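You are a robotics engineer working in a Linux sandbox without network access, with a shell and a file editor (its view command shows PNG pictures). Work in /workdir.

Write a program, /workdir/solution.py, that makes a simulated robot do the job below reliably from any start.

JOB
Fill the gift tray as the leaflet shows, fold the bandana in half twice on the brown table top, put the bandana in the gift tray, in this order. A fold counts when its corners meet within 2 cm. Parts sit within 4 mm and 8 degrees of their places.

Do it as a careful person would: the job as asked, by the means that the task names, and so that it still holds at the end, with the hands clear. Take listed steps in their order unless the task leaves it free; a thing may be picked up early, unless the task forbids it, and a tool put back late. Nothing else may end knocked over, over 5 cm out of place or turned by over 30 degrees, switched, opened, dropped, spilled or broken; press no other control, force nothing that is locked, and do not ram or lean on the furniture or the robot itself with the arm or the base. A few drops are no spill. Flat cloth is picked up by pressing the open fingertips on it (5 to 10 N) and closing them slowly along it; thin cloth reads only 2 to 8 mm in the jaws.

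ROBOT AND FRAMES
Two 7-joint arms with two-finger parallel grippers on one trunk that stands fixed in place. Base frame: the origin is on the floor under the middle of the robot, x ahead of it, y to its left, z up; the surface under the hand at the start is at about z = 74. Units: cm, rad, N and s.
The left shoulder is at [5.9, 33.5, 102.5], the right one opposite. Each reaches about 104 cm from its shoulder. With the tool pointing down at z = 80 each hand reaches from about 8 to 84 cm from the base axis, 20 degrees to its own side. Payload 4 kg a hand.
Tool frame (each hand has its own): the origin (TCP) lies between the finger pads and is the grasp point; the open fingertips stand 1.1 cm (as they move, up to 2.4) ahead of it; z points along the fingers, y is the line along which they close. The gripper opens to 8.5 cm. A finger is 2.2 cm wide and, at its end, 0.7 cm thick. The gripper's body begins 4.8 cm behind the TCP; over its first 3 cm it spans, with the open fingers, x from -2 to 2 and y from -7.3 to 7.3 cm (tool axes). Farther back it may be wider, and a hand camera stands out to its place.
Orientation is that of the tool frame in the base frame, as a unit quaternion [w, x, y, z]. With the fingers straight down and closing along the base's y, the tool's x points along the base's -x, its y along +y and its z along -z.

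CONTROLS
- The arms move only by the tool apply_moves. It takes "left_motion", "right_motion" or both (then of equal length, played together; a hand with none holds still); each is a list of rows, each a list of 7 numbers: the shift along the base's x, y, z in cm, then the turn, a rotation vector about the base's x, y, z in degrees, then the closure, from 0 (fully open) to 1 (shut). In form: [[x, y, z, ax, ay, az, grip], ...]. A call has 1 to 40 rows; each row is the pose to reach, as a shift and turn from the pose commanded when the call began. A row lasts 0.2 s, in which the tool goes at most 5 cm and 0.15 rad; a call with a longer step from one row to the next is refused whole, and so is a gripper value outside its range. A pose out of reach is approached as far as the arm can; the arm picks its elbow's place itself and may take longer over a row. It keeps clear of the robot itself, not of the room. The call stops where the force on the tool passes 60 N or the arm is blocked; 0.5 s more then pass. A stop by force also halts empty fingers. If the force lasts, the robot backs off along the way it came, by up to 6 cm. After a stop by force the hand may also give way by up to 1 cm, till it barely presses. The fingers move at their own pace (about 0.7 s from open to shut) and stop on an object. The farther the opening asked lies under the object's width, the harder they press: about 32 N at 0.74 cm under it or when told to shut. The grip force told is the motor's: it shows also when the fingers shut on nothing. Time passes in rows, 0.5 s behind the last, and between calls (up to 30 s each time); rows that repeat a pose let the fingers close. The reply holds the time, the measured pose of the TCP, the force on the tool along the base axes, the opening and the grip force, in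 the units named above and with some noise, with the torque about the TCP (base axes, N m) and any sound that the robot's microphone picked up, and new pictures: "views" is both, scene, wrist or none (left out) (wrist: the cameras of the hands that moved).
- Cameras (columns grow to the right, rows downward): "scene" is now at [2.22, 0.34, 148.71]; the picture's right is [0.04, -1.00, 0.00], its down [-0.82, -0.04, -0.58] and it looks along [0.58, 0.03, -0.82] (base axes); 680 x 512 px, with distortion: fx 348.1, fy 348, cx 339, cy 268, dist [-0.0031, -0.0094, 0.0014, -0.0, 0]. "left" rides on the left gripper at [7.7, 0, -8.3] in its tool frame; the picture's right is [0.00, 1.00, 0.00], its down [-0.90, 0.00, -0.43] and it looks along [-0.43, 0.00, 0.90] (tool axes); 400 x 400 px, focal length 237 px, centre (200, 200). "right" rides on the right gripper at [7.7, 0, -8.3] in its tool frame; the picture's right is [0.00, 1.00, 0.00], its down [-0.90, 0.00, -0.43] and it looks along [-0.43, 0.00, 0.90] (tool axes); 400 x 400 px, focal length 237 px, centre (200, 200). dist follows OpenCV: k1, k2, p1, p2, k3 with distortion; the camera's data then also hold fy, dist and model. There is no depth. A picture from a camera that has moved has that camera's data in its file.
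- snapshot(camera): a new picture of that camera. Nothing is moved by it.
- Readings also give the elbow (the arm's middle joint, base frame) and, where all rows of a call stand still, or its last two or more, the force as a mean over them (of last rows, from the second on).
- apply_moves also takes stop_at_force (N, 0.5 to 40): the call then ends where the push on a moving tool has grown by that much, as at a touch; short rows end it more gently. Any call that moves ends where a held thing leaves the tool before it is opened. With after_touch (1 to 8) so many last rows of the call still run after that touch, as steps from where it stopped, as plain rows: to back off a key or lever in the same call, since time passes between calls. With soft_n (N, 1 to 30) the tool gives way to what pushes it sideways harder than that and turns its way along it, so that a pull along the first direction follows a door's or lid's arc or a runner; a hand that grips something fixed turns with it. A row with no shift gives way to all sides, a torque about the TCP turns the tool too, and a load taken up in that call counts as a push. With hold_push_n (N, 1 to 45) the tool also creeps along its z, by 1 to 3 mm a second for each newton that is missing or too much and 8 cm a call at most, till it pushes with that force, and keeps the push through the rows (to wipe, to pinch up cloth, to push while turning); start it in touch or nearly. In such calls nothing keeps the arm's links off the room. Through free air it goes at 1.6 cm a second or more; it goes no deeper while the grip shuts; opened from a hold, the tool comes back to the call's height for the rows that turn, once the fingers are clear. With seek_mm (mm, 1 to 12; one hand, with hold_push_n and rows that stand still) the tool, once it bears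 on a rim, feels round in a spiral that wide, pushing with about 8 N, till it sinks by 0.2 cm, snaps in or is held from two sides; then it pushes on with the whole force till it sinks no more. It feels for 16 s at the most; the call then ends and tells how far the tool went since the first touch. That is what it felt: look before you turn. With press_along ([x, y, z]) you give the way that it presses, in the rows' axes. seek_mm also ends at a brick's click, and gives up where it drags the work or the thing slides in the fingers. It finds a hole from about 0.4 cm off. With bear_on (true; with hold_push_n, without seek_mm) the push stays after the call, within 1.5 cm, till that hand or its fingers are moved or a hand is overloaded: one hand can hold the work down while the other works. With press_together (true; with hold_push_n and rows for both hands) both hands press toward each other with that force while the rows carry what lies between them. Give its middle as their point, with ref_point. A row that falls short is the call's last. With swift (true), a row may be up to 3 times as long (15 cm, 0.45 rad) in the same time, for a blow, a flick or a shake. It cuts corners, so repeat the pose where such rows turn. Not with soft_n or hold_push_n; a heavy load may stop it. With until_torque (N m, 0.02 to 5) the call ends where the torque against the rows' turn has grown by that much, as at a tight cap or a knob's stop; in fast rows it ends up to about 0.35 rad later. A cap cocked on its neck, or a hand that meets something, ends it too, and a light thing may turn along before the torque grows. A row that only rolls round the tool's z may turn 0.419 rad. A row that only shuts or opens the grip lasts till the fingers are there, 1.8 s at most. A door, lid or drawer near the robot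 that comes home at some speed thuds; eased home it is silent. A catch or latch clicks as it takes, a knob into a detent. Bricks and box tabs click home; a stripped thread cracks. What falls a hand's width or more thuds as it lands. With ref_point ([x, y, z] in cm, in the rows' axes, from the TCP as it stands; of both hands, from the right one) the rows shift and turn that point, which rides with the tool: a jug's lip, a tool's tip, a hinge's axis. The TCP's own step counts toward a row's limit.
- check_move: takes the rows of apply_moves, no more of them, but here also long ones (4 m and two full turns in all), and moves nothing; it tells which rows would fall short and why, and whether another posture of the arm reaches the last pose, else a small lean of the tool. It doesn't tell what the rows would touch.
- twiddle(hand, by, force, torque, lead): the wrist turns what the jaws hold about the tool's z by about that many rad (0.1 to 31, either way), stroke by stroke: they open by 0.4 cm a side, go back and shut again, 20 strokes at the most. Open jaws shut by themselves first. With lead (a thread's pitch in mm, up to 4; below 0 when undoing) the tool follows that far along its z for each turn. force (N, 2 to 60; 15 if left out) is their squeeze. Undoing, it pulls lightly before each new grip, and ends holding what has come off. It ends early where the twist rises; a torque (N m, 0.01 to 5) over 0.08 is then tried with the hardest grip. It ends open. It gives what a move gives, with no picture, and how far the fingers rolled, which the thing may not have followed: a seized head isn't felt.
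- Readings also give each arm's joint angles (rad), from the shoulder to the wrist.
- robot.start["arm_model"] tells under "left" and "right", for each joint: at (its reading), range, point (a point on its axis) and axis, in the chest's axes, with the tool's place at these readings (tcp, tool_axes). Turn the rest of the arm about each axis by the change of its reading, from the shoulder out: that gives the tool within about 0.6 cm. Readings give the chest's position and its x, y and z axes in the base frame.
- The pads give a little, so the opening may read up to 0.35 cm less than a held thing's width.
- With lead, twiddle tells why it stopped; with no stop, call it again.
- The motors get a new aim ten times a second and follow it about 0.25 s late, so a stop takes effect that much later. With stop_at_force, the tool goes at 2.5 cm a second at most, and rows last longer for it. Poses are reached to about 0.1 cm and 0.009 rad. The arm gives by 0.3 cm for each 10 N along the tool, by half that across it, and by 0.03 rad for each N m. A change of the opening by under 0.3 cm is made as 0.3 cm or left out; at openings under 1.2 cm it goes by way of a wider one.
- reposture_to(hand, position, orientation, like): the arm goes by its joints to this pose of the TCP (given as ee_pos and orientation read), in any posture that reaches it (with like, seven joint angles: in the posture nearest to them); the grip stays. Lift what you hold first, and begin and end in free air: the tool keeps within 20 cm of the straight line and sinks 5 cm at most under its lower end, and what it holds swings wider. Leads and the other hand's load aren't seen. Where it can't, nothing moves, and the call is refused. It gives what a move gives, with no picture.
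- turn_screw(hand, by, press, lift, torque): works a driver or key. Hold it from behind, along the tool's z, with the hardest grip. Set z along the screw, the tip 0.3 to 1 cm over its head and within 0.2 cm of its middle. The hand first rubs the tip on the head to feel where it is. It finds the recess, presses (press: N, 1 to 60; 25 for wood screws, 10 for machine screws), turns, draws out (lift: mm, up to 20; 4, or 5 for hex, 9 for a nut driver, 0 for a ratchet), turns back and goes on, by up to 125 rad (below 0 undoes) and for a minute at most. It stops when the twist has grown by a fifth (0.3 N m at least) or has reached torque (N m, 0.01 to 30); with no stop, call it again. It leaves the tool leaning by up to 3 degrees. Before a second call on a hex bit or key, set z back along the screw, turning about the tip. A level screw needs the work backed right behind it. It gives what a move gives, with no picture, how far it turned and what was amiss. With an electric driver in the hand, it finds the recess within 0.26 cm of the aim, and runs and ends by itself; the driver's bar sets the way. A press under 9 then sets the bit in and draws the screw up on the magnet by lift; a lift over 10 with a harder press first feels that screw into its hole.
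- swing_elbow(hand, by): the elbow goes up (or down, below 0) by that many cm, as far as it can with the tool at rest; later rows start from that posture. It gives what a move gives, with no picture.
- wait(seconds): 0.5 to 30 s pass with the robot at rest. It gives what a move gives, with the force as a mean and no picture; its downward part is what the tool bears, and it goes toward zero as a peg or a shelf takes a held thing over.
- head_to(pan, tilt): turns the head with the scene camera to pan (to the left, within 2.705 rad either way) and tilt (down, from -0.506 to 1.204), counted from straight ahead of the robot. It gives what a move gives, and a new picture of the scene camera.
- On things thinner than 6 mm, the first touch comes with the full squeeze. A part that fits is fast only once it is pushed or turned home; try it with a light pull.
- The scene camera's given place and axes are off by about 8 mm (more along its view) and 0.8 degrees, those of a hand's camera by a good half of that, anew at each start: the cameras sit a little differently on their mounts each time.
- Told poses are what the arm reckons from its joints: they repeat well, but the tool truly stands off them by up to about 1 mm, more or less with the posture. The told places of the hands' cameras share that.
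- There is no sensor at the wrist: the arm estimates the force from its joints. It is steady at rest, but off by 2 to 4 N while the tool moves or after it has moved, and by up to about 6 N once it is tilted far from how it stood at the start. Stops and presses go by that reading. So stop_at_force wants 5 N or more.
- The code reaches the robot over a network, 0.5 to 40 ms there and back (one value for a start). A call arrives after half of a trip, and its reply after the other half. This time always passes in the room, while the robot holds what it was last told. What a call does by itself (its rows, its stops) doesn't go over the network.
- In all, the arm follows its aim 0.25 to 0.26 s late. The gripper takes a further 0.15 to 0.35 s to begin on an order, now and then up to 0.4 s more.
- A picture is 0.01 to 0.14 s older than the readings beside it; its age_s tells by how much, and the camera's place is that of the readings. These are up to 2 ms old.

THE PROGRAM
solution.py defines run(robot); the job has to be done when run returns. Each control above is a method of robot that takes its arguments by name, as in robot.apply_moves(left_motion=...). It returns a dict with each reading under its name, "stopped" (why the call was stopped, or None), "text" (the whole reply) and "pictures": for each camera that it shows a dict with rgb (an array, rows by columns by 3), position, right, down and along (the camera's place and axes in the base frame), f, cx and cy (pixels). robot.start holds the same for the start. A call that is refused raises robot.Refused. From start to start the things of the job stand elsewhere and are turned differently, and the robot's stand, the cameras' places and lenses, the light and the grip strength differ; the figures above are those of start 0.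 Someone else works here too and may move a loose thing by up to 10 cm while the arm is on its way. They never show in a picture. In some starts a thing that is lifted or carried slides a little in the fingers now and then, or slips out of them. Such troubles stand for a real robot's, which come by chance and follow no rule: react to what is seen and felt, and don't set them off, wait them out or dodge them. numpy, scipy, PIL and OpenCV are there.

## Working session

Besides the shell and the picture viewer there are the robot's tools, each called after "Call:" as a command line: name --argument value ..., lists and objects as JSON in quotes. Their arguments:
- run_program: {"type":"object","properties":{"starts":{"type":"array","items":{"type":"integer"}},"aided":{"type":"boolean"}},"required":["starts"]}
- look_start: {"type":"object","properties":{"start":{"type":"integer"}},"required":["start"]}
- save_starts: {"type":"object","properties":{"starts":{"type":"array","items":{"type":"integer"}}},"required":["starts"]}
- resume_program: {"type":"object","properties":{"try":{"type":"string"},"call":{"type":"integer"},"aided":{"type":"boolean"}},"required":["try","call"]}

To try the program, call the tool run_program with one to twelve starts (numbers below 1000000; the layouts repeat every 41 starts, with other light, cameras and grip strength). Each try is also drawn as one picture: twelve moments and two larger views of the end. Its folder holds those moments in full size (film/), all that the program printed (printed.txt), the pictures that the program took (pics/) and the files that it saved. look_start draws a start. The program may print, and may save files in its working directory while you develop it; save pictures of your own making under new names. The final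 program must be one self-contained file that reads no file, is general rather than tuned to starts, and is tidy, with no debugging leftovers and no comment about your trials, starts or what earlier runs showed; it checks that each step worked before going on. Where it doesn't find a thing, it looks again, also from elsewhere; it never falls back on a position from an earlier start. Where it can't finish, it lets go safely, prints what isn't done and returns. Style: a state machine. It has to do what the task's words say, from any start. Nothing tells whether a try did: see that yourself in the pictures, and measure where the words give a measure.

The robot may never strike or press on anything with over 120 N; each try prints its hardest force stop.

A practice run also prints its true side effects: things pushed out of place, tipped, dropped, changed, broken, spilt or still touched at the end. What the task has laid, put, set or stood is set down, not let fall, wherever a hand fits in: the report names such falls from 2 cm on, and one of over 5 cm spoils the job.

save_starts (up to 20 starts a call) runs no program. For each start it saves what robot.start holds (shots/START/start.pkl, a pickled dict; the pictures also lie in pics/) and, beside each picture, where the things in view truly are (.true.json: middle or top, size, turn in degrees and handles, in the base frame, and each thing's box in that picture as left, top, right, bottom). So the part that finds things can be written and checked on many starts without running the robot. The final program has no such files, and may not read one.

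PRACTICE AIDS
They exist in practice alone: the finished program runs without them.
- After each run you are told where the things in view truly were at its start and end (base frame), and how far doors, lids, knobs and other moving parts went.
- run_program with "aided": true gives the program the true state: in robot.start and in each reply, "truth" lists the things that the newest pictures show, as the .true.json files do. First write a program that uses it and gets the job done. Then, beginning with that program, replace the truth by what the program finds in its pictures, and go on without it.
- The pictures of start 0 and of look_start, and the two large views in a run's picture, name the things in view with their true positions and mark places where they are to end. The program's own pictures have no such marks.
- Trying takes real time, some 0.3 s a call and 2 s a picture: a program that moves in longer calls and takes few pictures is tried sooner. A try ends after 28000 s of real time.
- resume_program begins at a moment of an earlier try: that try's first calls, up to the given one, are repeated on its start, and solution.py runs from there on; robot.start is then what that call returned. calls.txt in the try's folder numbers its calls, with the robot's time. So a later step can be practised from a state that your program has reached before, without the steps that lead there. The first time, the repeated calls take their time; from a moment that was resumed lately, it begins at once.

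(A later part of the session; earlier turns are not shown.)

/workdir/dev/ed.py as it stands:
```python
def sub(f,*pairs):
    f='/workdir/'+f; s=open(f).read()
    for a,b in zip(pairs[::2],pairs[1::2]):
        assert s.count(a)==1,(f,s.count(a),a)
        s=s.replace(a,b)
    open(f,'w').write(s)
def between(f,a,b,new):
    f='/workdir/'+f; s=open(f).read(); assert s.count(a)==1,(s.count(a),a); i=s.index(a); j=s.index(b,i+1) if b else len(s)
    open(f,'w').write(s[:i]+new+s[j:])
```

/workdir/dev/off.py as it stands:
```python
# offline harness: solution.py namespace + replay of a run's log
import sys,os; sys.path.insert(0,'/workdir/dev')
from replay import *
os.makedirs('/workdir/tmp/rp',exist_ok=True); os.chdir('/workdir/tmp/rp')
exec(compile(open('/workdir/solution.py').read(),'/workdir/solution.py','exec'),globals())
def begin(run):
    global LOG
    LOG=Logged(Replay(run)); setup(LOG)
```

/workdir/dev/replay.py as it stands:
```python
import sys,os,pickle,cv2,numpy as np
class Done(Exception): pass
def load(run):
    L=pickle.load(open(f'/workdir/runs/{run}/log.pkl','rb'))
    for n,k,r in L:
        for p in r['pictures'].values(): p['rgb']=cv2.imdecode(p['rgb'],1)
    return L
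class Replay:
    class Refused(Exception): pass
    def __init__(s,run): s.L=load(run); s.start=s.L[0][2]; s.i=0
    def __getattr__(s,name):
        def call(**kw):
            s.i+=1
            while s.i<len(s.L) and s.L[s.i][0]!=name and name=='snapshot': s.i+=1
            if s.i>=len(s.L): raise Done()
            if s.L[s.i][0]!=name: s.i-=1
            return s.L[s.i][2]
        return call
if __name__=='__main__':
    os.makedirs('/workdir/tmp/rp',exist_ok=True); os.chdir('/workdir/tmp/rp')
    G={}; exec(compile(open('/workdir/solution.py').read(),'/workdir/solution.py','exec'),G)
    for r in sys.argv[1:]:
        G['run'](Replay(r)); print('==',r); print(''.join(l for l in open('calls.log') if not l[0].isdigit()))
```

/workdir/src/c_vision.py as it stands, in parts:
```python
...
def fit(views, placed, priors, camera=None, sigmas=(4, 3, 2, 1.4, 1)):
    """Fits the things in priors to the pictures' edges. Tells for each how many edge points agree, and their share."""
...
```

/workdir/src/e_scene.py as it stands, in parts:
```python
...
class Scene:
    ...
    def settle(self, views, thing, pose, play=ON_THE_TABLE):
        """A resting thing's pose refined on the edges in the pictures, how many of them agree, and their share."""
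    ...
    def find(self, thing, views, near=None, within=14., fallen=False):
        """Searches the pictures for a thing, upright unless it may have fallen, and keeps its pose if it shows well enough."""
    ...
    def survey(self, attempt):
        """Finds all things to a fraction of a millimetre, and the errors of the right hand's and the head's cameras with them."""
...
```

```bash
cd /workdir && grep -v '^[0-9]* apply' runs/134_start1004/calls.log | grep 'tray\|head\|snaps\|mount' | cut -c1-230 | head -24; cat > tmp/v8.py <<'E'
exec(open('/workdir/dev/off.py').read())
begin(sys.argv[1])
try: scene.survey(0)
except Exception as e: print('EXC',e)
E
python3 tmp/v8.py 134_start1004 | grep 'tray\|mount\|EXC' | cut -c1-250; echo; grep 'tray\|head\|mount' runs/121_start212/calls.log | head -12 | cut -c1-200;  python3 tmp/v8.py 121_start212 | grep 'tray\|mount\|EXC' | cut -c1-250
```

```text
3 head_ t15.4 r21 pan=-0.1 tilt=0.95 
4 snaps t0.0 r23 camera=scene 
  found tray 1.0 124 0.71 [ 51.88 -44.13  74.  ] 1.9 [0. 0. 1.]
6 snaps t0.0 r41 camera=right 
8 snaps t0.0 r44 camera=right 
10 snaps t0.0 r47 camera=right 
12 snaps t0.0 r53 camera=right 
14 snaps t0.0 r56 camera=right 
  found tray 0.84 51 0.5 [ 50.83 -42.41  74.  ] 1.4 [0. 0. 1.]
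mount [-0.21  0.17 -0.95 -0.46  0.2   0.17] [('insert', (np.int64(1590), np.float64(0.9881914232442511))), ('divider', (np.int64(448), np.float64(0.9552238805970149))), ('tray', (np.int64(288), np.float64(0.8888888888888888)))]
mount [-0.18  0.18 -0.92 -0.41  0.12  0.12]
17 snaps t0.0 r119 camera=right 
19 snaps t0.0 r125 camera=right 
  found tray 1.0 124 0.71 [ 51.88 -44.13  74.  ] 1.9 [0. 0. 1.]
  found tray 0.98 28 0.27 [ 51.22 -41.93  74.  ] -1.4 [-0. -0.  1.]
mount [-0.21  0.18 -0.95 -0.42  0.19  0.12] [('insert', (np.int64(1585), np.float64(0.9856965174129353))), ('divider', (np.int64(446), np.float64(0.9509594882729211))), ('tray', (np.int64(96), np.float64(0.31475409836065577)))]
EXC the pictures do not agree with one another

3 head_ t15.3 r21 pan=-0.1 tilt=0.95 
  found tray 0.96 67 0.39 [ 90.07 -38.5   74.  ] -72.4 [-0. -0.  1.]
  found tray 0.88 32 0.18 [ 94.14 -85.    74.  ] 164.3 [-0. -0.  1.]
  found tray 0.93 60 0.34 [108.93 -20.02  74.  ] -104.4 [-0. -0.  1.]
5 head_ t18.4 r30 pan=-0.45 tilt=0.85 
  found tray 0.97 97 0.55 [ 74.53 -41.74  74.  ] -86.3 [-0.  0.  1.]
mount [-0.25  0.02  0.1  -0.88 -0.18  0.13] [('insert', (np.int64(1285), np.float64(0.979420731707317))), ('tray', (np.int64(84), np.float64(0.5714285714285714))), ('divider', (np.int64(415), np.float
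mount [-0.25  0.01  0.1  -0.88 -0.17  0.13]
    self.scene.track_tray()
  File "solution.py", line 1036, in track_tray
    view = self.look(self.placed[self.tray].p, height, yaw)
    self.scene.track_tray()
  found tray 0.96 124 0.71 [ 68.84 -42.72  74.  ] -88.4 [-0. -0.  1.]
EXC 'right_orientation'
```

```bash
cd /workdir && cat src/e_scene.py
```

```text
# ---------------------------------------------------------------- knowing where things are

CRUISE = 89.                                        # the TCP's height on its way over the table
PARTS = ('divider', 'insert', 'yellow', 'green', 'blue', 'pink', 'pot', 'gold ring', 'silver ring')


def hand_points(opening):
    """Points on the fingers, and on the rest of the hand with its camera, in the tool frame."""
    fingers = []
    for back in (0, .6, 1.3, 2, 2.8, 3.6, 4.4, 5.2, 6, 7):
        thick, half = np.interp(back, (0, 3.6, 4.6, 6), (.75, 1.45, 2.6, 3.1)), np.interp(back, (3.2, 4.2), (1.1, 1.9))
        fingers += [(x * half, side * (opening / 2 + y * thick), tip_reach(opening) - back)
                    for x in (-1, 0, 1) for y in (0, .5, 1) for side in (-1, 1)]
    palm = list(itertools.product((-2, 0, 2), (-2, 0, 2), (-4.8,))) + list(itertools.product((-4, 0, 4), (-6.5, -3, 0, 3, 6.5), (-8,)))
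    camera = list(itertools.product((5.8, 7.7, 9.7), (-1.8, 0, 1.8), (-7.5, -11)))
    wrist = [(7.5 * x, 5 * y, z) for x, y, _ in map(towards, range(0, 360, 30)) for z in (-13, -18, -24)]
    return np.array(fingers), np.array(palm + camera + wrist, float)


def in_reach_of_view(spots):
    return (np.abs(spots[:, 0] - 70) < 45) & (np.abs(spots[:, 1] + 8) < 78)


class Scene:
    """Where the things are, and the looks and ways by which the hands find them."""

    def __init__(self, body):
        self.body, self.things = body, make_things()
        self.placed, self.hosts = {}, {}            # each thing's pose, and for a seated part what it sits in
        self.last_seen, self.askew = {}, None       # where a lost part was, and a part whose pose is known only roughly
        self.tray, self.insert, self.leaflet, self.left_hand = (self.things[name] for name in ('tray', 'insert', 'leaflet', 'left hand'))

    def others(self, *things):
        return {thing: pose for thing, pose in self.placed.items() if thing not in things}

    def put(self, thing, pose):
        """Notes a thing's new pose; what sits in it goes along."""
        if thing in self.placed:
            change = pose @ self.placed[thing].inv
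            for rider in [rider for rider, host in self.hosts.items() if host is thing]:
                self.put(rider, change @ self.placed[rider])
        self.placed[thing] = pose

    def riders(self, thing):
        direct = [rider for rider, host in self.hosts.items() if host is thing]
        return direct + [further for rider in direct for further in self.riders(rider)]

    def left_holds_part(self):
        return self.left_hand in self.placed and self.body.holds('left')

    def clearance(self, points, *ignored):
        """The least distance from the points to any thing but the ignored ones, up to 3 cm."""
        least, middle = 3., points.mean(0)
        extent = norm((points - middle)[:, :2], axis=1).max()
        for thing, pose in self.others(*ignored).items():
            if thing.name in ('leaflet', 'left hand') or norm((pose.p - middle)[:2]) < extent + thing.radius + 5:
                least = min(least, thing.distance(points, pose).min())
        return least

    def floor(self, spots):
        """The height of what a thing would rest on at these places: the tray's floor or the table."""
        if self.tray not in self.placed:
            return TABLE
        local = self.placed[self.tray].inv(np.c_[spots[:, :2], np.zeros(len(spots))])
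        return TABLE + TRAY_WALL * (np.abs(local[:, :2]) < np.divide(TRAY_SIZE, 2)).all(1)

    def on_table(self, points):
        """Whether the points lie over the stretch of table that the things first took up."""
        return ((points[:, :2] > self.table[0]) & (points[:, :2] < self.table[1])).all()

    def on_bare_table(self, points):
        return self.on_table(points) and all(cv2.pointPolygonTest(self.cloth_outline, p, True) < -3 for p in points[:, :2].astype(float).tolist())

    # ---- ways

    def off_the_leaflet(self, stance):
        """The stance, drawn back from the leaflet far enough for the hand to turn there."""
        if self.leaflet not in self.placed:
            return stance
        pose = self.placed[self.leaflet]
        offset, back = stance.p - pose.p, level(pose.R[:, 2])
        near = offset @ back + 13 - .45 * (stance.p[2] - 8 - TABLE)
        return stance.but(by=-back * near) if near > 0 and abs(offset @ pose.R[:, 0]) < 36 else stance

    def way(self, start, goal, cruise=CRUISE):
        """Up, across and down from one stance to another."""
        low, high = (stance.but(z=max(stance.p[2], cruise)) for stance in (start, goal))
        way = [low, self.off_the_leaflet(low), self.off_the_leaflet(high).but(opening=goal.opening), high, goal]
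        return [b for a, b in zip([start] + way, way) if norm(a.p - b.p) + abs(a.yaw - b.yaw) > .05] or [goal]

    def travel(self, hand, goal, cruise=CRUISE, rest=1):
        self.body.move(hand, *self.way(self.body.stance(hand), goal, cruise), rest=rest)

    def park(self, *hands):
        """Takes hands out to their sides, clear of the things and of the head's view."""
        for hand in hands:
            now, p = self.body.stance(hand), vec(26, 68 if hand == 'left' else -68, 100)
            clear = self.off_the_leaflet(now.but(z=94)).but(z=max(now.p[2], 94))
            if norm(clear.p - now.p) > 2:
                self.body.go({hand: self.way(now, clear)})
            rest = Stance(p, self.body.arms[hand].bearing(p) + 180)
            try:
                self.body.reposture(hand, rest)
            except self.body.robot.Refused:
                self.body.go({hand: [Stance(p * (1.8, .7, 1), clear.yaw, opening=clear.opening)]})
                self.body.reposture(hand, rest)

    def unwind(self):
        """Sets the right arm straight if its wrist has come to bend over backward."""
        if self.body.joints('right')[5] < -.2 and not self.body.holds('right'):
            self.park('right')

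    def look(self, point, height, yaw=None, hand='right'):
        """A picture from over a point, with the wrist turned as near to yaw (from the arm's bearing) as it can be."""
        self.unwind()
        arm, now = self.body.arms[hand], self.body.stance(hand)
        bearing, outward = arm.bearing(point), level(point - arm.shoulder)
        yaw = np.clip(now.yaw - bearing, 50, 310) if yaw is None else yaw
        for lean, spin in sorted(itertools.product((0, 10, 20, 30, 40, 50, -15), (0, 30, -30, 70, -70, 120, -120)),
                                 key=lambda choice: 2.5 * abs(choice[0]) + abs(choice[1])):
            stance = Stance(point, bearing + yaw + spin, outward * lean, now.opening)
            stance = stance.but(by=-stance.tool.R[:, 2] * height)
            if (ARM_SPAN[0] < arm.span(stance.tool) < ARM_SPAN[1]
                    and self.clearance(stance.tool(np.vstack(hand_points(now.opening)))) > 2
                    and self.body.can_go(hand, self.way(now, stance))):
                self.travel(hand, stance)
                return self.body.view(hand)
        raise Trouble('there is no place to look from')

    # ---- finding

    def settle(self, views, thing, pose, play=ON_THE_TABLE):
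        """A resting thing's pose refined on the edges in the pictures, how many of them agree, and their share."""
        def refined(start):
            placed = {**self.placed, thing: start}
            placed.update({rider: start @ self.placed[thing].inv @ self.placed[rider] for rider in self.riders(thing)})
            agreeing, share = fit(views, placed, {thing: (start, play)})[thing]
            return placed[thing], agreeing, share

        best = refined(pose)
        for _ in range(2):
            if not .3 < best[2] < .9:
                break
            lengths = (.5, 1.1) if thing is self.tray else (.5,)        # the tray's rim is easily taken for the edge of its floor
            shifts = [best[0].R @ towards(angle) * thing.grain * length for angle in range(0, 360, 90) for length in lengths]
            other = max((refined(best[0].shifted(at_height(shift, 0))) for shift in shifts), key=lambda result: result[1])
            if other[1] < 1.1 * best[1]:
                break
            best = other
        return best

    def readings(self, thing, pose):
        """The poses that a thing's colours can't tell from this one and that are worth trying: turned by a half or a quarter."""
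        middle = Frame(pose(thing.solids[0].mid * UP))
        angles = (0, 90, 180, 270) if thing.on_its_flank(pose) else (0, 180) if thing.radius > 10 else (0,)
        poses = [middle @ frame(yaw=angle) @ middle.inv @ pose for angle in angles]
        if thing.name in ('tray', 'divider'):
            return [max(poses, key=lambda turned: turned.R[:, 0] @ self.placed.get(thing, pose).R[:, 0])]
        return poses

    def guises(self, thing, pose):
        """The same for a part that may lie anyhow: the insert's box any way round, a miniature rolled about its cap."""
        middle = Frame(thing.solids[0].mid)
        if thing is self.insert:
            return [pose @ middle.turned(yaw * UP).turned((roll, 0, 0)) @ middle.inv for yaw in (0, 180) for roll in range(0, 360, 30)]
        return [pose @ frame(yaw=roll) for roll in (0, 45, 90, 135)] if thing.name in POCKET_X else self.readings(thing, pose)

    def find(self, thing, views, near=None, within=14., fallen=False):
        """Searches the pictures for a thing, upright unless it may have fallen, and keeps its pose if it shows well enough."""
        finder, refuted = Finder(thing, views, self.others(thing, *self.riders(thing)), [self.tray] * fallen), []
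        floor = self.floor if thing is not self.tray else lambda spots: TABLE
        rests = thing.rests if fallen and thing is not self.insert else thing.rests[:1]     # the insert's plain faces are too much alike

        def allowed(spots):
            chosen = in_reach_of_view(spots) if near is None else norm((spots - near)[:, :2], axis=1) < within
            return np.all([chosen] + [norm((spots - spot)[:, :2], axis=1) > thing.radius for spot in refuted], 0)

        for attempt in range(3):
            needed = (.65 if thing is self.tray else .78) if views[0].camera.calibrated else .42 + .15 * attempt
            guesses, fits = list(filter(None, (finder.search(allowed, floor, rest) for rest in rests))), []
            for pose, coloured in guesses:
                for flip in self.readings(thing, pose) if coloured > .35 else ():
                    fits.append(self.settle(views, thing, flip))
                    print('  found', thing.name, round(coloured, 2), fits[-1][1], round(fits[-1][2], 2), fits[-1][0].p, round(heading(fits[-1][0].R[:, 0]), 1), fits[-1][0].R[2])  #D
            fits = [(agreeing * share, pose) for pose, agreeing, share in fits if share > needed and agreeing >= 12]
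            if fits:
                self.put(thing, max(fits, key=lambda entry: entry[0])[1])
                return True
            refuted += [pose.p for pose, _ in guesses[:1]]
        return False

    def find_askew(self, thing, views, near, needed):
        """Searches the pictures for a part that lies tilted or on top of other things. Its pose is then known only roughly."""
        finder, fits = Finder(thing, views, self.others(thing), self.others(thing).keys() & {self.tray, self.insert}), [(0, 0, None)]
        rests = thing.rests if thing is self.insert else thing.rests[:3] * 2
        guesses = (finder.search(lambda spots: norm((spots - near)[:, :2], axis=1) < 16, None, rest) for rest in rests)
        for guess, coloured in filter(None, guesses):
            for start in self.guises(thing, guess) if coloured > .5 else ():
                pose, agreeing, share = self.settle(views, thing, start, ANYHOW)
                points = pose(thing.points)
                print('  askew', thing.name, round(coloured, 2), agreeing, round(share, 2), pose(thing.solids[0].mid), pose.R[2], round(self.clearance(points, self.insert), 2))  #D
                height = points[:, 2].min() - TABLE
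                borne = height > -.5 and self.clearance(points, self.insert) > -.45 and min(height, self.clearance(points)) < .9
                if borne and share > .55:
                    fits.append((agreeing * share ** 2 * coloured, share, pose))
        score, share, pose = max(fits, key=lambda entry: entry[0])
        if share < needed or score < 20:
            return False
        self.placed[thing], self.askew = pose, thing
        print('! askew', thing.name, pose(thing.solids[0].mid), pose.R[2], round(share, 2))  #D
        return True

    def confirm(self, thing, view, strict=False):
        """Whether the picture shows a thing about where it is thought to be; if so, its pose is refined."""
        pose, agreeing, share = self.settle([view], thing, self.placed[thing])
        print('  confirm', thing.name, agreeing, round(share, 2), pose.p - self.placed[thing].p)  #D
        if strict or norm(pose.p - self.placed[thing].p) > .6:
            if agreeing < 40 or share < .8:
                return False
        elif agreeing < 15 or share < (.55 if thing is self.tray else .68):
            return False
        self.put(thing, pose)
        return True

    def update(self, view, wanted=None):
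        """Checks the wanted part and the loose ones in plain view. False if one has been moved: it is sought, or else forgotten."""
        unmoved = True
        for thing in [self.things[name] for name in PARTS]:
            if thing in self.placed and thing not in self.hosts and thing is not self.askew and not (thing is wanted and self.left_holds_part()):
                points = self.placed[thing](thing.points)
                plain = norm(points.mean(0) - view.eye.p) < 32 and view.sees(points, self.others(thing)).mean() > .7
                if (plain or thing is wanted) and not self.confirm(thing, view):
                    before = self.placed[thing]
                    if not self.find(thing, [view], before.p, fallen=True):
                        print('! lost', thing.name)  #D
                        self.forget(thing, before.p)
                    unmoved &= thing in self.placed and alike(self.placed[thing], before, thing)
        return unmoved

    def locate(self, *things):
        """Seeks those of the parts whose places are not known."""
        for thing in things * 2:
            if thing not in self.placed:
                self.seek(thing)

    def seek(self, thing):
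        """Looks for a part from place after place: first where it was, then all over the table."""
        near, edge = self.last_seen.get(thing), self.table[0, 0]
        places = [(vec(edge + 10 + 20 * row, 15 - 24 * k, TABLE), 26, 100 + 160 * ((row + k) % 2)) for row in (0, 1) for k in range(4)]
        places.sort(key=lambda place: norm(place[0] - (self.home if near is None else near)))
        views, fallen = [], near is not None
        for point, height, yaw in [(near, 17, 180), (near, 24, 100), (near, 20, 260)] * fallen + places:
            views.append(self.look(at_height(point, TABLE), height, yaw))
            anyhow = fallen and (len(views) == 3 or len(views) > 3 and thing.radius > 10)
            if self.find(thing, views[-2:], fallen=fallen) or anyhow and self.find_askew(thing, views[-3:], point, .8):
                return self.update(views[-1])
        if not (fallen and self.find_askew(thing, views[:3], near, .55)):
            self.last_seen.setdefault(thing, self.home)                 # next time it is sought lying, too
            raise Trouble(f'the {thing.name} is nowhere to be seen')

    def track_tray(self):
        """Makes sure of the tray's place, and seeks it if it has been moved. Gives the picture that showed it."""
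        for height, yaw in ((24, None), (30, 120), (30, 240)):
            view = self.look(self.placed[self.tray].p, height, yaw)
            if self.confirm(self.tray, view) or self.find(self.tray, [view], self.placed[self.tray].p):
                return view
        raise Trouble('the tray is not to be seen')

    def forget(self, thing, near):
        """Notes that a part is not where it should be, and about where to seek it."""
        self.placed.pop(thing, None)
        self.hosts.pop(thing, None)
        self.last_seen[thing], self.askew = near, None if thing is self.askew else self.askew

    def overview(self, large, attempt):
        """Finds the large things and the leaflet from the head, with both hands out of the way."""
        self.park(*HANDS)
        for pan, tilt in np.roll([(-.1, .95), (-.45, .85), (.25, 1.05)], -attempt, 0).tolist():
            self.body.robot.head_to(pan=pan, tilt=tilt)
            view, self.placed = self.body.view('scene'), {}
            if all(self.find(thing, [view]) for thing in large):
                leaflet = find_leaflet(view, self.placed)
                if leaflet:
                    self.placed[self.leaflet] = leaflet
                    return view
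        raise Trouble('the tray, its divider and insert, and the leaflet are not all to be seen')

    def calibrate(self, views, things):
        """Finds the error of a camera's mount from its pictures of large things."""
        camera, matches = views[0].camera, []
        rough = dict(self.placed)
        for view, thing in itertools.product(views, things):
            kept = self.placed[thing]
            if view.sees(kept(thing.points), {}).mean() > .75 and self.find(thing, [view], kept.p, 8):
                if angle_between(self.placed[thing].R[:, 0], rough[thing].R[:, 0]) < 8:
                    matches.append(Match(view, thing, self.placed, 1))
                else:
                    self.placed[thing] = kept
        priors = {thing: (self.placed[thing], ON_THE_TABLE) for thing in things}
        for sigma in (40, 10, 3):
            solve(matches, self.placed, priors, sigma, camera)
        camera.calibrated = True
        for thing in things:
            fit(views, self.placed, priors, camera, (3, 2))
            self.placed[thing] = self.settle(views, thing, self.placed[thing])[0]
        return fit(views, self.placed, priors, camera, (3, 2, 1.4, 1, 1))

    def survey(self, attempt):
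        """Finds all things to a fraction of a millimetre, and the errors of the right hand's and the head's cameras with them."""
        self.body.cameras.update(right=Camera(), scene=Camera())
        large = [self.insert, self.things['divider'], self.tray]
        overview = self.overview(large, attempt)
        from_afar = [Match(overview, thing, self.placed, 1) for thing in large]
        middle, tray = self.placed[self.insert].p, self.placed[self.tray].p
        self.home = middle
        looks = (tray, 27, 170), (middle + (-3, -3, 0), 28, 80), (middle, 14, 110), (middle, 14, 250), (middle + (-3, 8, 0), 28, 280)
        views = [self.look(point, height, yaw + 25 * attempt * (-1) ** attempt) for point, height, yaw in looks]
        views[0].take_colours_from(self.placed[self.tray])
        result = self.calibrate(views, large)
        print('mount', views[0].camera.mount, [(t.name, r) for t, r in result.items()])  #D
        if min(share for _, share in result.values()) < .62:
            raise Trouble('the pictures do not agree with one another')
        for sigma in (30, 8, 2):
            solve(from_afar, self.placed, {thing: (self.placed[thing], np.eye(6) * 1e9) for thing in large}, sigma, overview.camera)
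        self.placed[self.leaflet] = find_leaflet(overview, self.others(self.leaflet)) or self.placed[self.leaflet]
        ribs = rib_signs(views, self.placed, self.tray)
        print('ribs', ribs)  #D
        if ribs < 1:
            self.placed[self.tray] = self.placed[self.tray].turned((0, 0, 180))
        for name in ('green', 'blue', 'pink', 'yellow', 'pot', 'gold ring', 'silver ring'):
            self.find(self.things[name], views)
        known = [thing for thing in self.placed if thing is not self.leaflet]
        fit(views, self.placed, {thing: (self.placed[thing], ON_THE_TABLE) for thing in known}, views[0].camera, (2, 1.4, 1))
        print('mount', views[0].camera.mount)  #D
        self.map_table(overview)

    def map_table(self, overview):
        _, labels, blobs, _ = cv2.connectedComponentsWithStats(overview.cloth().astype(np.uint8))
        rows, columns = np.nonzero(labels == 1 + blobs[1:, cv2.CC_STAT_AREA].argmax())
        cloth = overview.ground(np.c_[columns, rows], TABLE)
        taken = np.vstack([cloth] + [pose(thing.points) for thing, pose in self.placed.items()])
        self.cloth_middle, self.cloth_outline = cloth.mean(0), cv2.convexHull(cloth[:, :2].astype(np.float32))
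        self.table = np.array([taken.min(0), taken.max(0)])[:, :2]
        grid = np.array(list(itertools.product(range(25, 90, 3), range(-80, 30, 3), [TABLE])))
        self.table_spots = np.array([spot for spot in grid if self.on_bare_table(spot[None])])
```

```bash
cd /workdir && cat tmp/v8.py; echo ------; cat tmp/v6.py; echo -----; cat tmp/v2.py; echo ----; cat dev/off.py; cat dev/build.sh dev/final.sh
```

```text
exec(open('/workdir/dev/off.py').read())
begin(sys.argv[1])
try: scene.survey(0)
except Exception as e: print('EXC',e)
------
exec(open('/workdir/dev/off.py').read())
import io,contextlib,time
run,g,blur,noise=sys.argv[1].split(':'); g=np.array(eval(g),float); rng=np.random.default_rng(0)
begin(run)
for n,k,r in LOG.r.L:
    for p in r['pictures'].values():
        im=p['rgb']*g
        if float(blur): im=cv2.GaussianBlur(im,(0,0),float(blur))
        p['rgb']=np.clip(im+rng.normal(size=im.shape)*float(noise),0,255).astype(np.uint8)
f=io.StringIO()
with contextlib.redirect_stdout(f):
    try: scene.survey(0)
    except Exception as e: print('EXC',e)
T={}
for n,k,r in LOG.r.L:
    for t in r.get('truth',[]):
        if 'top' not in t: T.setdefault(NM.get(t['name'],t['name']),t)
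bad=[n for n in PARTS if scene.things[n] not in scene.placed]+['%s %.2f'%(t.name,norm(p.p[:2]-T[t.name]['centre'][:2])) for t,p in scene.placed.items() if t.name!='leaflet' and norm(p.p[:2]-T[t.name]['centre'][:2])>.25]
try:
    o=Outline(View(LOG.r.L[-1][2]['pictures']['right'],body.cameras['right'],Frame((0,0,500)),8.5),74.1); c=(o.whole,round(o.area),len(o.dots()))
except Exception as e: c=e
print(sys.argv[1],body.cameras['right'].brown is not None and np.exp(body.cameras['right'].brown+(.58,.815,1)).round(),np.exp(body.cameras['scene'].brown+(.58,.815,1)).round(),bad,[l for l in f.getvalue().split('\n') if l.startswith(('EXC','ribs'))],c)
-----
exec(open('/workdir/dev/off.py').read())
import io,contextlib,time
for run in sys.argv[1:]:
    begin(run); f=io.StringIO(); t0=time.time()
    with contextlib.redirect_stdout(f):
        try: scene.survey(0)
        except Exception as e: print('mount EXC',e)
    t=LOG.truth.get('tray'); p=scene.placed[scene.tray]
    m=[l for l in f.getvalue().split('\n') if l.startswith('mount')][0]
    print(run, t and p.R.T@(p.p-at_height(t['centre'],TABLE)), m[m.find("'tray'"):].replace('np.int64','').replace('np.float64','')[:24], round(time.time()-t0))
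----
# offline harness: solution.py namespace + replay of a run's log
import sys,os; sys.path.insert(0,'/workdir/dev')
from replay import *
os.makedirs('/workdir/tmp/rp',exist_ok=True); os.chdir('/workdir/tmp/rp')
exec(compile(open('/workdir/solution.py').read(),'/workdir/solution.py','exec'),globals())
def begin(run):
    global LOG
    LOG=Logged(Replay(run)); setup(LOG)
cd /workdir; cat src/*.py dev/wrap.py "$@" > solution.py; python3 -m py_compile solution.py
cd /workdir; cat src/*.py | grep -v '  #D$' > solution.py; python3 -m py_compile solution.py; python3 - <<'P'
import ast,re,collections
s=open('/workdir/solution.py').read(); t=ast.parse(s)
words=collections.Counter(re.findall(r'\w+',s))
for n in ast.walk(t):
    if isinstance(n,(ast.FunctionDef,ast.ClassDef)) and words[n.name]<2 and not n.name.startswith('__'): print('unused def',n.name)
    if isinstance(n,ast.FunctionDef):
        st={x.id for x in ast.walk(n) if isinstance(x,ast.Name) and isinstance(x.ctx,ast.Store)}|{a.arg for a in n.args.args}
        ld={x.id for x in ast.walk(n) if isinstance(x,ast.Name) and isinstance(x.ctx,ast.Load)}
        if st-ld-{'_','self'}: print('unused var',n.name,st-ld-{'_','self'})
for n in t.body:
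    if isinstance(n,ast.Assign):
        for x in ast.walk(n):
            if isinstance(x,ast.Name) and isinstance(x.ctx,ast.Store) and words[x.id]<2: print('unused const',x.id)
import builtins
defined=set(dir(builtins))|{x.id for x in ast.walk(t) if isinstance(x,ast.Name) and isinstance(x.ctx,ast.Store)}|{x.name for x in ast.walk(t) if isinstance(x,(ast.FunctionDef,ast.ClassDef,ast.ExceptHandler))}|{x.arg for x in ast.walk(t) if isinstance(x,ast.arg)}|{(a.asname or a.name) for x in ast.walk(t) if isinstance(x,(ast.Import,ast.ImportFrom)) for a in x.names}
print('undefined',{x.id for x in ast.walk(t) if isinstance(x,ast.Name)}-defined)
print(len(s.split('\n')),'lines, longest',max(map(len,s.split('\n'))),'; #D' , s.count('#D'))
P
grep -n 'print(' solution.py
```

```bash
cd /workdir && sh dev/build.sh dev/e_job.py && python3 tmp/v8.py 134_start1004; cat dev/replay.py; grep -n "def fit" -A42 src/c_vision.py
```

```text
  found insert 0.96 260 0.68 [ 52.54 -11.75  74.  ] -78.2 [0. 0. 1.]
  found insert 0.96 360 0.93 [ 52.58 -11.77  74.  ] 102.2 [-0. -0.  1.]
  found divider 0.98 134 0.93 [60.26 -6.83 74.  ] 94.3 [-0. -0.  1.]
  found tray 1.0 124 0.71 [ 51.88 -44.13  74.  ] 1.9 [0. 0. 1.]
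  leaflet 0.94895124 (array([ 78., -35.,  74.]), np.float64(-104.0))
  found tray 0.98 28 0.27 [ 51.22 -41.93  74.  ] -1.4 [-0. -0.  1.]
  found insert 0.96 276 0.77 [ 51.87 -10.89  73.99] 101.6 [ 0. -0.  1.]
  found insert 0.96 197 0.54 [ 51.87 -10.74  74.  ] -78.2 [-0.  0.  1.]
  found divider 0.95 97 0.82 [59.27 -6.07 74.  ] 93.9 [ 0. -0.  1.]
  found insert 0.88 168 0.49 [ 52.07 -11.03  74.  ] 102.3 [-0.  0.  1.]
  found insert 0.88 139 0.4 [ 52.   -10.48  74.  ] -76.9 [0. 0. 1.]
  found divider 0.95 91 0.78 [59.36 -5.92 74.  ] 93.8 [ 0. -0.  1.]
  found insert 0.88 63 0.21 [51.83 -9.34 74.  ] -77.9 [-0.  0.  1.]
  found insert 0.88 143 0.46 [51.98 -9.82 73.99] 101.4 [ 0. -0.  1.]
  found divider 0.93 72 0.88 [59.33 -5.25 74.  ] 93.7 [ 0. -0.  1.]
  found insert 0.92 184 0.51 [ 51.92 -10.45  74.  ] -77.3 [-0.  0.  1.]
  found insert 0.92 303 0.83 [ 51.82 -10.12  74.  ] 102.0 [ 0. -0.  1.]
  found divider 0.94 106 0.8 [59.29 -5.85 74.  ] 93.7 [ 0. -0.  1.]
mount [-0.21  0.18 -0.95 -0.42  0.19  0.12] [('insert', (np.int64(1585), np.float64(0.9856965174129353))), ('divider', (np.int64(446), np.float64(0.9509594882729211))), ('tray', (np.int64(96), np.float64(0.31475409836065577)))]
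EXC the pictures do not agree with one another
import sys,os,pickle,cv2,numpy as np
class Done(Exception): pass
def load(run):
    L=pickle.load(open(f'/workdir/runs/{run}/log.pkl','rb'))
    for n,k,r in L:
        for p in r['pictures'].values(): p['rgb']=cv2.imdecode(p['rgb'],1)
    return L
class Replay:
    class Refused(Exception): pass
    def __init__(s,run): s.L=load(run); s.start=s.L[0][2]; s.i=0
    def __getattr__(s,name):
        def call(**kw):
            s.i+=1
            while s.i<len(s.L) and s.L[s.i][0]!=name and name=='snapshot': s.i+=1
            if s.i>=len(s.L): raise Done()
            if s.L[s.i][0]!=name: s.i-=1
            return s.L[s.i][2]
        return call
if __name__=='__main__':
    os.makedirs('/workdir/tmp/rp',exist_ok=True); os.chdir('/workdir/tmp/rp')
    G={}; exec(compile(open('/workdir/solution.py').read(),'/workdir/solution.py','exec'),G)
    for r in sys.argv[1:]:
        G['run'](Replay(r)); print('==',r); print(''.join(l for l in open('calls.log') if not l[0].isdigit()))
298:def fit(views, placed, priors, camera=None, sigmas=(4, 3, 2, 1.4, 1)):
299-    """Fits the things in priors to the pictures' edges. Tells for each how many edge points agree, and their share."""
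300-    catch = min(view.f[0] / norm(view.eye.p - placed[thing].p) * thing.pale for view in views for thing in priors)
301-    for sigma in [wide for wide in (10, 6.5) if wide < catch] + list(sigmas):
302-        matches = [Match(view, thing, placed, sigma) for view in views for thing in priors]
303-        solve(matches, placed, priors, sigma, camera)
304-    result = {}
305-    for thing in priors:
306-        agreeing, count = np.sum([(m.agreeing, m.count) for m in matches if m.thing is thing], 0)
307-        result[thing] = agreeing, agreeing / max(count, 1)
308-    return result
309-
310-
311-def find_leaflet(view, others):
312-    """The leaflet's pose by its foot: a pale line as long as itself, with bare table before it and beside it."""
313-    x, y = np.meshgrid(np.arange(30, 130, .5), np.arange(-100, 60, .5), indexing='ij')
314-    pixels, known = view.project(np.stack([x, y, 0 * x + TABLE], -1)), ~view.cover(others) & ~view.cloth()
315-    contrast = view.sample(pixels, (known * (view.colour['pale'] * 1. - view.colour['brown'])).astype(np.float32)) * view.inside(pixels)
316-    offsets, best = np.stack(np.meshgrid(*[np.arange(-30, 30.1, .5)] * 2, 0, indexing='ij'), -1)[:, :, 0], (.55, None)
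317-    for yaw in range(-130, -49, 2):
318-        along, behind, _ = np.moveaxis(frame(yaw=yaw).inv(offsets), -1, 0)
319-        face, front = (np.abs(along) < 20.5) & (behind > 0) & (behind < 1.5), (np.abs(along) < 21) & (behind < 0) & (behind > -1.5)
320-        beside = (np.abs(along) > 22) & (np.abs(along) < 27) & (behind > 0) & (behind < 1.5)
321-        score = cv2.filter2D(contrast, -1, .4 * face / face.sum() - .3 * front / front.sum() - .3 * beside / beside.sum())
322-        k = np.unravel_index(score.argmax(), score.shape)
323-        if score[k] > best[0]:
324-            best = score[k], frame(x[k], y[k], TABLE, yaw) @ Frame(R=turn((-27, 0, 0)))
325-    print('  leaflet', best[0], best[1] and (best[1].p, heading(best[1].R[:, 0])))  #D
326-    return best[1]
327-
328-
329-def divider_slip(view, pose):
330-    """How far the held divider is off this pose along itself, by where its gold ends under the camera."""
331-    end, steps = np.sign(pose.inv(view.eye.p)[0]), np.arange(-1.6, 1.61, .04)
332-    pixels = view.project(pose([[(end * (10.45 + step), 0, z) for step in steps] for z in (0, 3.56)]))
333-    gold = view.sample(pixels, view.colour['gold'].astype(np.float32)).min(0)
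334-    last = np.argmax(np.cumsum(gold - .5))
335-    return end * steps[last] if 5 < last < len(steps) - 5 and view.inside(pixels[:, last + 4]).all() else 0.
336-
337-
338-def lid_shows(view, pose):
339-    """Whether the dark band under the pot's lid is at the end of it where this pose has the lid."""
340-    facing, heights = heading(pose.inv(view.eye.p)), np.arange(.3, 2.91, .1)
```

```bash
cd /workdir && cat src/h_job.py
```

```text
# ---------------------------------------------------------------- the job

MOST_ATTEMPTS, MOST_TROUBLES = 24, 8                # at one state, and steps that may fail, for one part or fold


class Job:
    """The state machine. Each state does one step, checks it, and gives the state to go on with."""

    def __init__(self, robot):
        self.body = Body(robot)
        self.scene = Scene(self.body)
        self.handler = Handler(self.body, self.scene)
        self.folder = self.part = self.outline = None
        self.drawn = self.stowed = self.bedded = False
        self.visits, self.attempt, self.doubts = collections.Counter(), 0, set()

    def run(self):
        state = self.survey
        while state:
            key = state.__name__, self.part, self.folder and self.folder.folds
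            self.attempt = self.visits[key]
            self.visits[key] += 1
            hopeless = self.attempt >= (MOST_TROUBLES if state == self.recover else MOST_ATTEMPTS)
            print('STATE', key[0], self.part and self.part.name, self.attempt); keep_state(self, key[0])  #D
            try:
                self.scene.unwind()
                state = self.give_up() if hopeless else state()
            except Exception as trouble:            # a step that failed, a refused call or a picture that makes no sense
                print(f'{key[0]}: {trouble}')
                print('!', key[0], self.part and self.part.name, str(trouble)[:90]); traceback.print_exc(file=sys.stdout)  #D
                state = None if hopeless else self.recover

    def waiting(self):
        """The parts that are not in their seats yet, in the leaflet's order."""
        return [self.scene.things[name] for name in PARTS if self.scene.things[name] not in self.scene.hosts]

    # ---- filling the tray

    def survey(self):
        self.scene.survey(self.attempt)
        self.folder = Folder(self.body, self.scene)
        return self.find_parts

    def find_parts(self):
        self.scene.locate(*self.waiting())
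        return self.fetch_tray

    def fetch_tray(self):
        poses = self.handler.nearer_poses()
        if self.attempt > 3 or not any(map(self.handler.tray_way, poses)):
            return self.next_part
        self.handler.slide_tray(poses)
        self.scene.track_tray()
        return self.fetch_tray

    def next_part(self):
        self.part = next(iter(self.waiting()), None)
        return self.take_part if self.part else self.check_tray

    def take_part(self):
        self.scene.locate(*self.waiting())
        if self.handler.has_dropped_in(self.part):
            return self.check_part
        plan = self.handler.choose(self.part)
        if not plan:
            return self.push_part
        if not self.handler.take(plan):
            return self.take_part
        self.handler.lift()
        return {'seat': self.seat_part, 'set down': self.set_part_down, 'turn over': self.turn_part_over}[plan.purpose]

    def push_part(self):
        """A part that can't be gripped where it lies is pushed to another place."""
        self.handler.push(self.part)
        return self.take_part

    def seat_part(self):
        return self.check_part if self.handler.seat() else self.set_part_down

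    def set_part_down(self):
        self.handler.set_down()
        return self.take_part

    def turn_part_over(self):
        self.handler.turn_over()
        return self.take_part

    def check_part(self):
        """A part that doesn't show in its seat, not even after a new look at the whole tray, has to be sought."""
        scene, thing = self.scene, self.part
        if self.handler.sits(thing, self.handler.looks_at(thing)):
            return self.next_part
        print('! not seated', thing.name)  #D
        scene.track_tray()
        if not self.handler.sits(thing, self.handler.looks_at(thing)):
            print('! not seated twice', thing.name)  #D
            scene.forget(thing, scene.placed[thing].p)
        return self.next_part

    def check_tray(self):
        """All parts have to show in their seats still, but for the ring that lies under the other."""
        scene, view = self.scene, self.scene.track_tray()
        for thing in [scene.things[name] for name in PARTS if name != 'gold ring']:
            if not self.handler.sits(thing, itertools.chain([view], self.handler.looks_at(thing))):
                print('! unsure', thing.name)  #D
                if scene.hosts[thing] is scene.insert and self.attempt < 3:
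                    scene.forget(thing, scene.placed[thing].p)
                    return self.next_part
                self.doubts.add(f'the {thing.name} does not show in its seat')
        off_centre = abs(self.handler.misfit(scene.insert)[0][0]) > .27
        return self.centre_insert if off_centre and self.attempt < 3 else self.check_bandana

    def centre_insert(self):
        print('! centre', self.handler.misfit(self.scene.insert)[0])  #D
        self.handler.centre_insert()
        return self.check_tray

    # ---- the bandana

    def check_bandana(self):
        """Tells from a picture how far the bandana has got."""
        folder = self.folder
        self.outline = folder.outline()
        folds = self.outline.folds()
        probe('seen%s' % folds, folder.leading)  #D
        if folds == 2 and folder.overhang(self.outline) < 4 or self.stowed:
            return self.smooth_bandana
        if folds is None or folds > folder.folds:
            self.doubts.add('the bandana did not lie neatly')
            print('! untidy', np.sort(norm(np.roll(self.outline.corners, -1, 0) - self.outline.corners, axis=1)))  #D
            folds = folder.folds
        folder.folds = folds
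        return (self.fold_once if self.drawn else self.draw_bandana, self.fold_again, self.turn_tray)[folds]

    def draw_bandana(self):
        self.folder.draw_smooth(self.outline)
        self.drawn = True
        return self.check_bandana

    def fold_once(self):
        self.folder.first_fold(self.outline, self.attempt)
        return self.check_bandana

    def fold_again(self):
        self.folder.second_fold(self.outline, self.attempt)
        return self.check_bandana

    def turn_tray(self):
        """Sees to it that the folded bandana can be drawn to a wall of its bed."""
        self.scene.track_tray()
        if self.folder.lanes(self.outline, self.scene.placed[self.scene.tray]):
            return self.stow_bandana
        self.handler.slide_tray(pose for pose in self.handler.turned_poses()
                                if any(cost < 3 for cost, _, _ in self.folder.lanes(self.outline, pose)))
        return self.turn_tray

    def stow_bandana(self):
        self.stowed = self.folder.stow(self.outline)
        return self.check_bandana

    def smooth_bandana(self):
        self.scene.confirm(self.scene.tray, self.outline.view) or self.scene.track_tray()
        if self.attempt and self.folder.overhang(self.outline) < .4 * (self.attempt - 1):
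            self.bedded = True
            return self.return_tray
        self.folder.smooth(self.outline)
        return self.check_bandana

    def return_tray(self):
        """A tray that the hand has moved goes back to its place."""
        home, pose = self.handler.tray_home, self.scene.placed[self.scene.tray]
        if home is None or norm(home.p - pose.p) < 3.5 and angle_between(home.R[:, 0], pose.R[:, 0]) < 20:
            return self.finish
        self.handler.slide_tray(self.handler.homeward_poses(.5 if self.attempt % 2 else 1))
        self.scene.track_tray()
        return self.return_tray

    # ---- ending, and getting over a step that failed

    def finish(self):
        self.scene.park('right')
        print('; but '.join(['the tray is filled, and the folded bandana lies in it', *sorted(self.doubts)]))

    def free_hands(self):
        body, scene, handler = self.body, self.scene, self.handler
        if handler.grip is not None or not scene.left_holds_part():
            handler.withdraw_left()
        if handler.grip is not None and body.holds('right'):
            scene.track_tray()
            handler.set_down()
        elif handler.grip is not None:
            scene.forget(handler.plan.thing, body.tool('right').p)
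            handler.let_go(WIDE_OPEN / 2)
        elif scene.left_holds_part():
            return scene.park('right')
        elif self.folder:
            self.folder.put_down()
        scene.park(*HANDS)

    def recover(self):
        self.free_hands()
        if self.part is None and not self.scene.hosts:
            return self.survey
        self.scene.track_tray()
        return self.find_parts if self.waiting() else self.return_tray if self.bedded else self.check_bandana

    def give_up(self):
        left = [f'seating the {thing.name}' for thing in self.waiting()]
        left += ['the first fold', 'the second fold'][self.folder.folds if self.folder else 0:]
        left += ['putting the tray back' if self.bedded else 'laying the bandana in its bed']
        print('not done: ' + ', '.join(left))
        print('! GAVE UP', left[0])  #D
        if self.body.holds('right') or self.body.holds('left'):
            self.body.go({hand: [self.body.stance(hand).but(z=TABLE + 2.5)] for hand in HANDS if self.body.holds(hand)}, step=.5, stop_at_force=6)
        self.body.go({hand: [self.body.stance(hand).but(opening=min(self.body.width(hand) + 2, WIDE_OPEN))] for hand in HANDS})
        self.scene.park(*HANDS)


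def run(robot):
    Job(robot).run()
```

```bash
cd /workdir && cat > tmp/p.py <<'E'
exec(open('/workdir/dev/ed.py').read())
sub('src/e_scene.py','''            self.placed[thing] = self.settle(views, thing, self.placed[thing])[0]
        return fit(''','''            self.placed[thing], _, share = self.settle(views, thing, self.placed[thing])
            if share < .7:
                self.find(thing, views, self.placed[thing].p, 8)
        return fit(''')
E
python3 tmp/p.py && sh dev/build.sh dev/e_job.py && python3 tmp/v8.py 134_start1004 | tail -22 | cut -c1-260; ls runs | grep -E '^(134|129|132|124)_' | tr '\n' ' '
```

```text
  found divider 0.95 97 0.82 [59.27 -6.07 74.  ] 93.9 [ 0. -0.  1.]
  found insert 0.88 168 0.49 [ 52.07 -11.03  74.  ] 102.3 [-0.  0.  1.]
  found insert 0.88 139 0.4 [ 52.   -10.48  74.  ] -76.9 [0. 0. 1.]
  found divider 0.95 91 0.78 [59.36 -5.92 74.  ] 93.8 [ 0. -0.  1.]
  found insert 0.88 63 0.21 [51.83 -9.34 74.  ] -77.9 [-0.  0.  1.]
  found insert 0.88 143 0.46 [51.98 -9.82 73.99] 101.4 [ 0. -0.  1.]
  found divider 0.93 72 0.88 [59.33 -5.25 74.  ] 93.7 [ 0. -0.  1.]
  found insert 0.92 184 0.51 [ 51.92 -10.45  74.  ] -77.3 [-0.  0.  1.]
  found insert 0.92 303 0.83 [ 51.82 -10.12  74.  ] 102.0 [ 0. -0.  1.]
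  found divider 0.94 106 0.8 [59.29 -5.85 74.  ] 93.7 [ 0. -0.  1.]
  found tray 0.98 291 0.9 [ 50.94 -41.77  73.99] 1.4 [ 0. -0.  1.]
mount [-0.22  0.17 -0.95 -0.46  0.2   0.17] [('insert', (np.int64(1584), np.float64(0.9844623990055935))), ('divider', (np.int64(447), np.float64(0.9530916844349681))), ('tray', (np.int64(287), np.float64(0.8858024691358025)))]
  leaflet 0.9109269 (array([ 77. , -32.5,  74. ]), np.float64(-106.0))
ribs 20.522333
  found green 0.69 256 0.96 [ 37.16 -15.1   74.  ] -109.5 [-0. -0.  1.]
  found blue 0.64 157 0.95 [49.2   3.41 74.  ] 101.6 [-0. -0.  1.]
  found pink 0.59 263 0.92 [ 41.2  -13.43  74.  ] 67.2 [0. 0. 1.]
  found yellow 0.96 185 0.96 [ 66.44 -18.56  74.  ] 159.5 [ 0. -0.  1.]
  found pot 0.96 106 0.91 [34.57  2.17 74.  ] -32.4 [0. 0. 1.]
  found gold ring 0.85 175 1.0 [35.09 -6.86 74.01] 1.9 [-0.  0.  1.]
  found silver ring 0.71 203 1.0 [65.14 -5.05 73.99] -146.9 [-0. -0.  1.]
mount [-0.18  0.19 -0.93 -0.4   0.12  0.13]
124_start208 124_start209 124_start210 124_start214 124_start219 124_start223 124_start224 124_start225 129_start227 129_start228 129_start231 129_start233 129_start235 129_start236 129_start239 129_start240 129_start241 129_start242 129_start243 129_start244 132_start245 132_start246 132_start252 132_start256 132_start257 132_start258 132_start259 132_start261 132_start262 132_start274 132_start277 132_start282 134_start1000 134_start1001 134_start1002 134_start1003 134_start1004 134_start1005 134_start1006 134_start1007 134_start1008 134_start1009 134_start1010 134_start256 
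```

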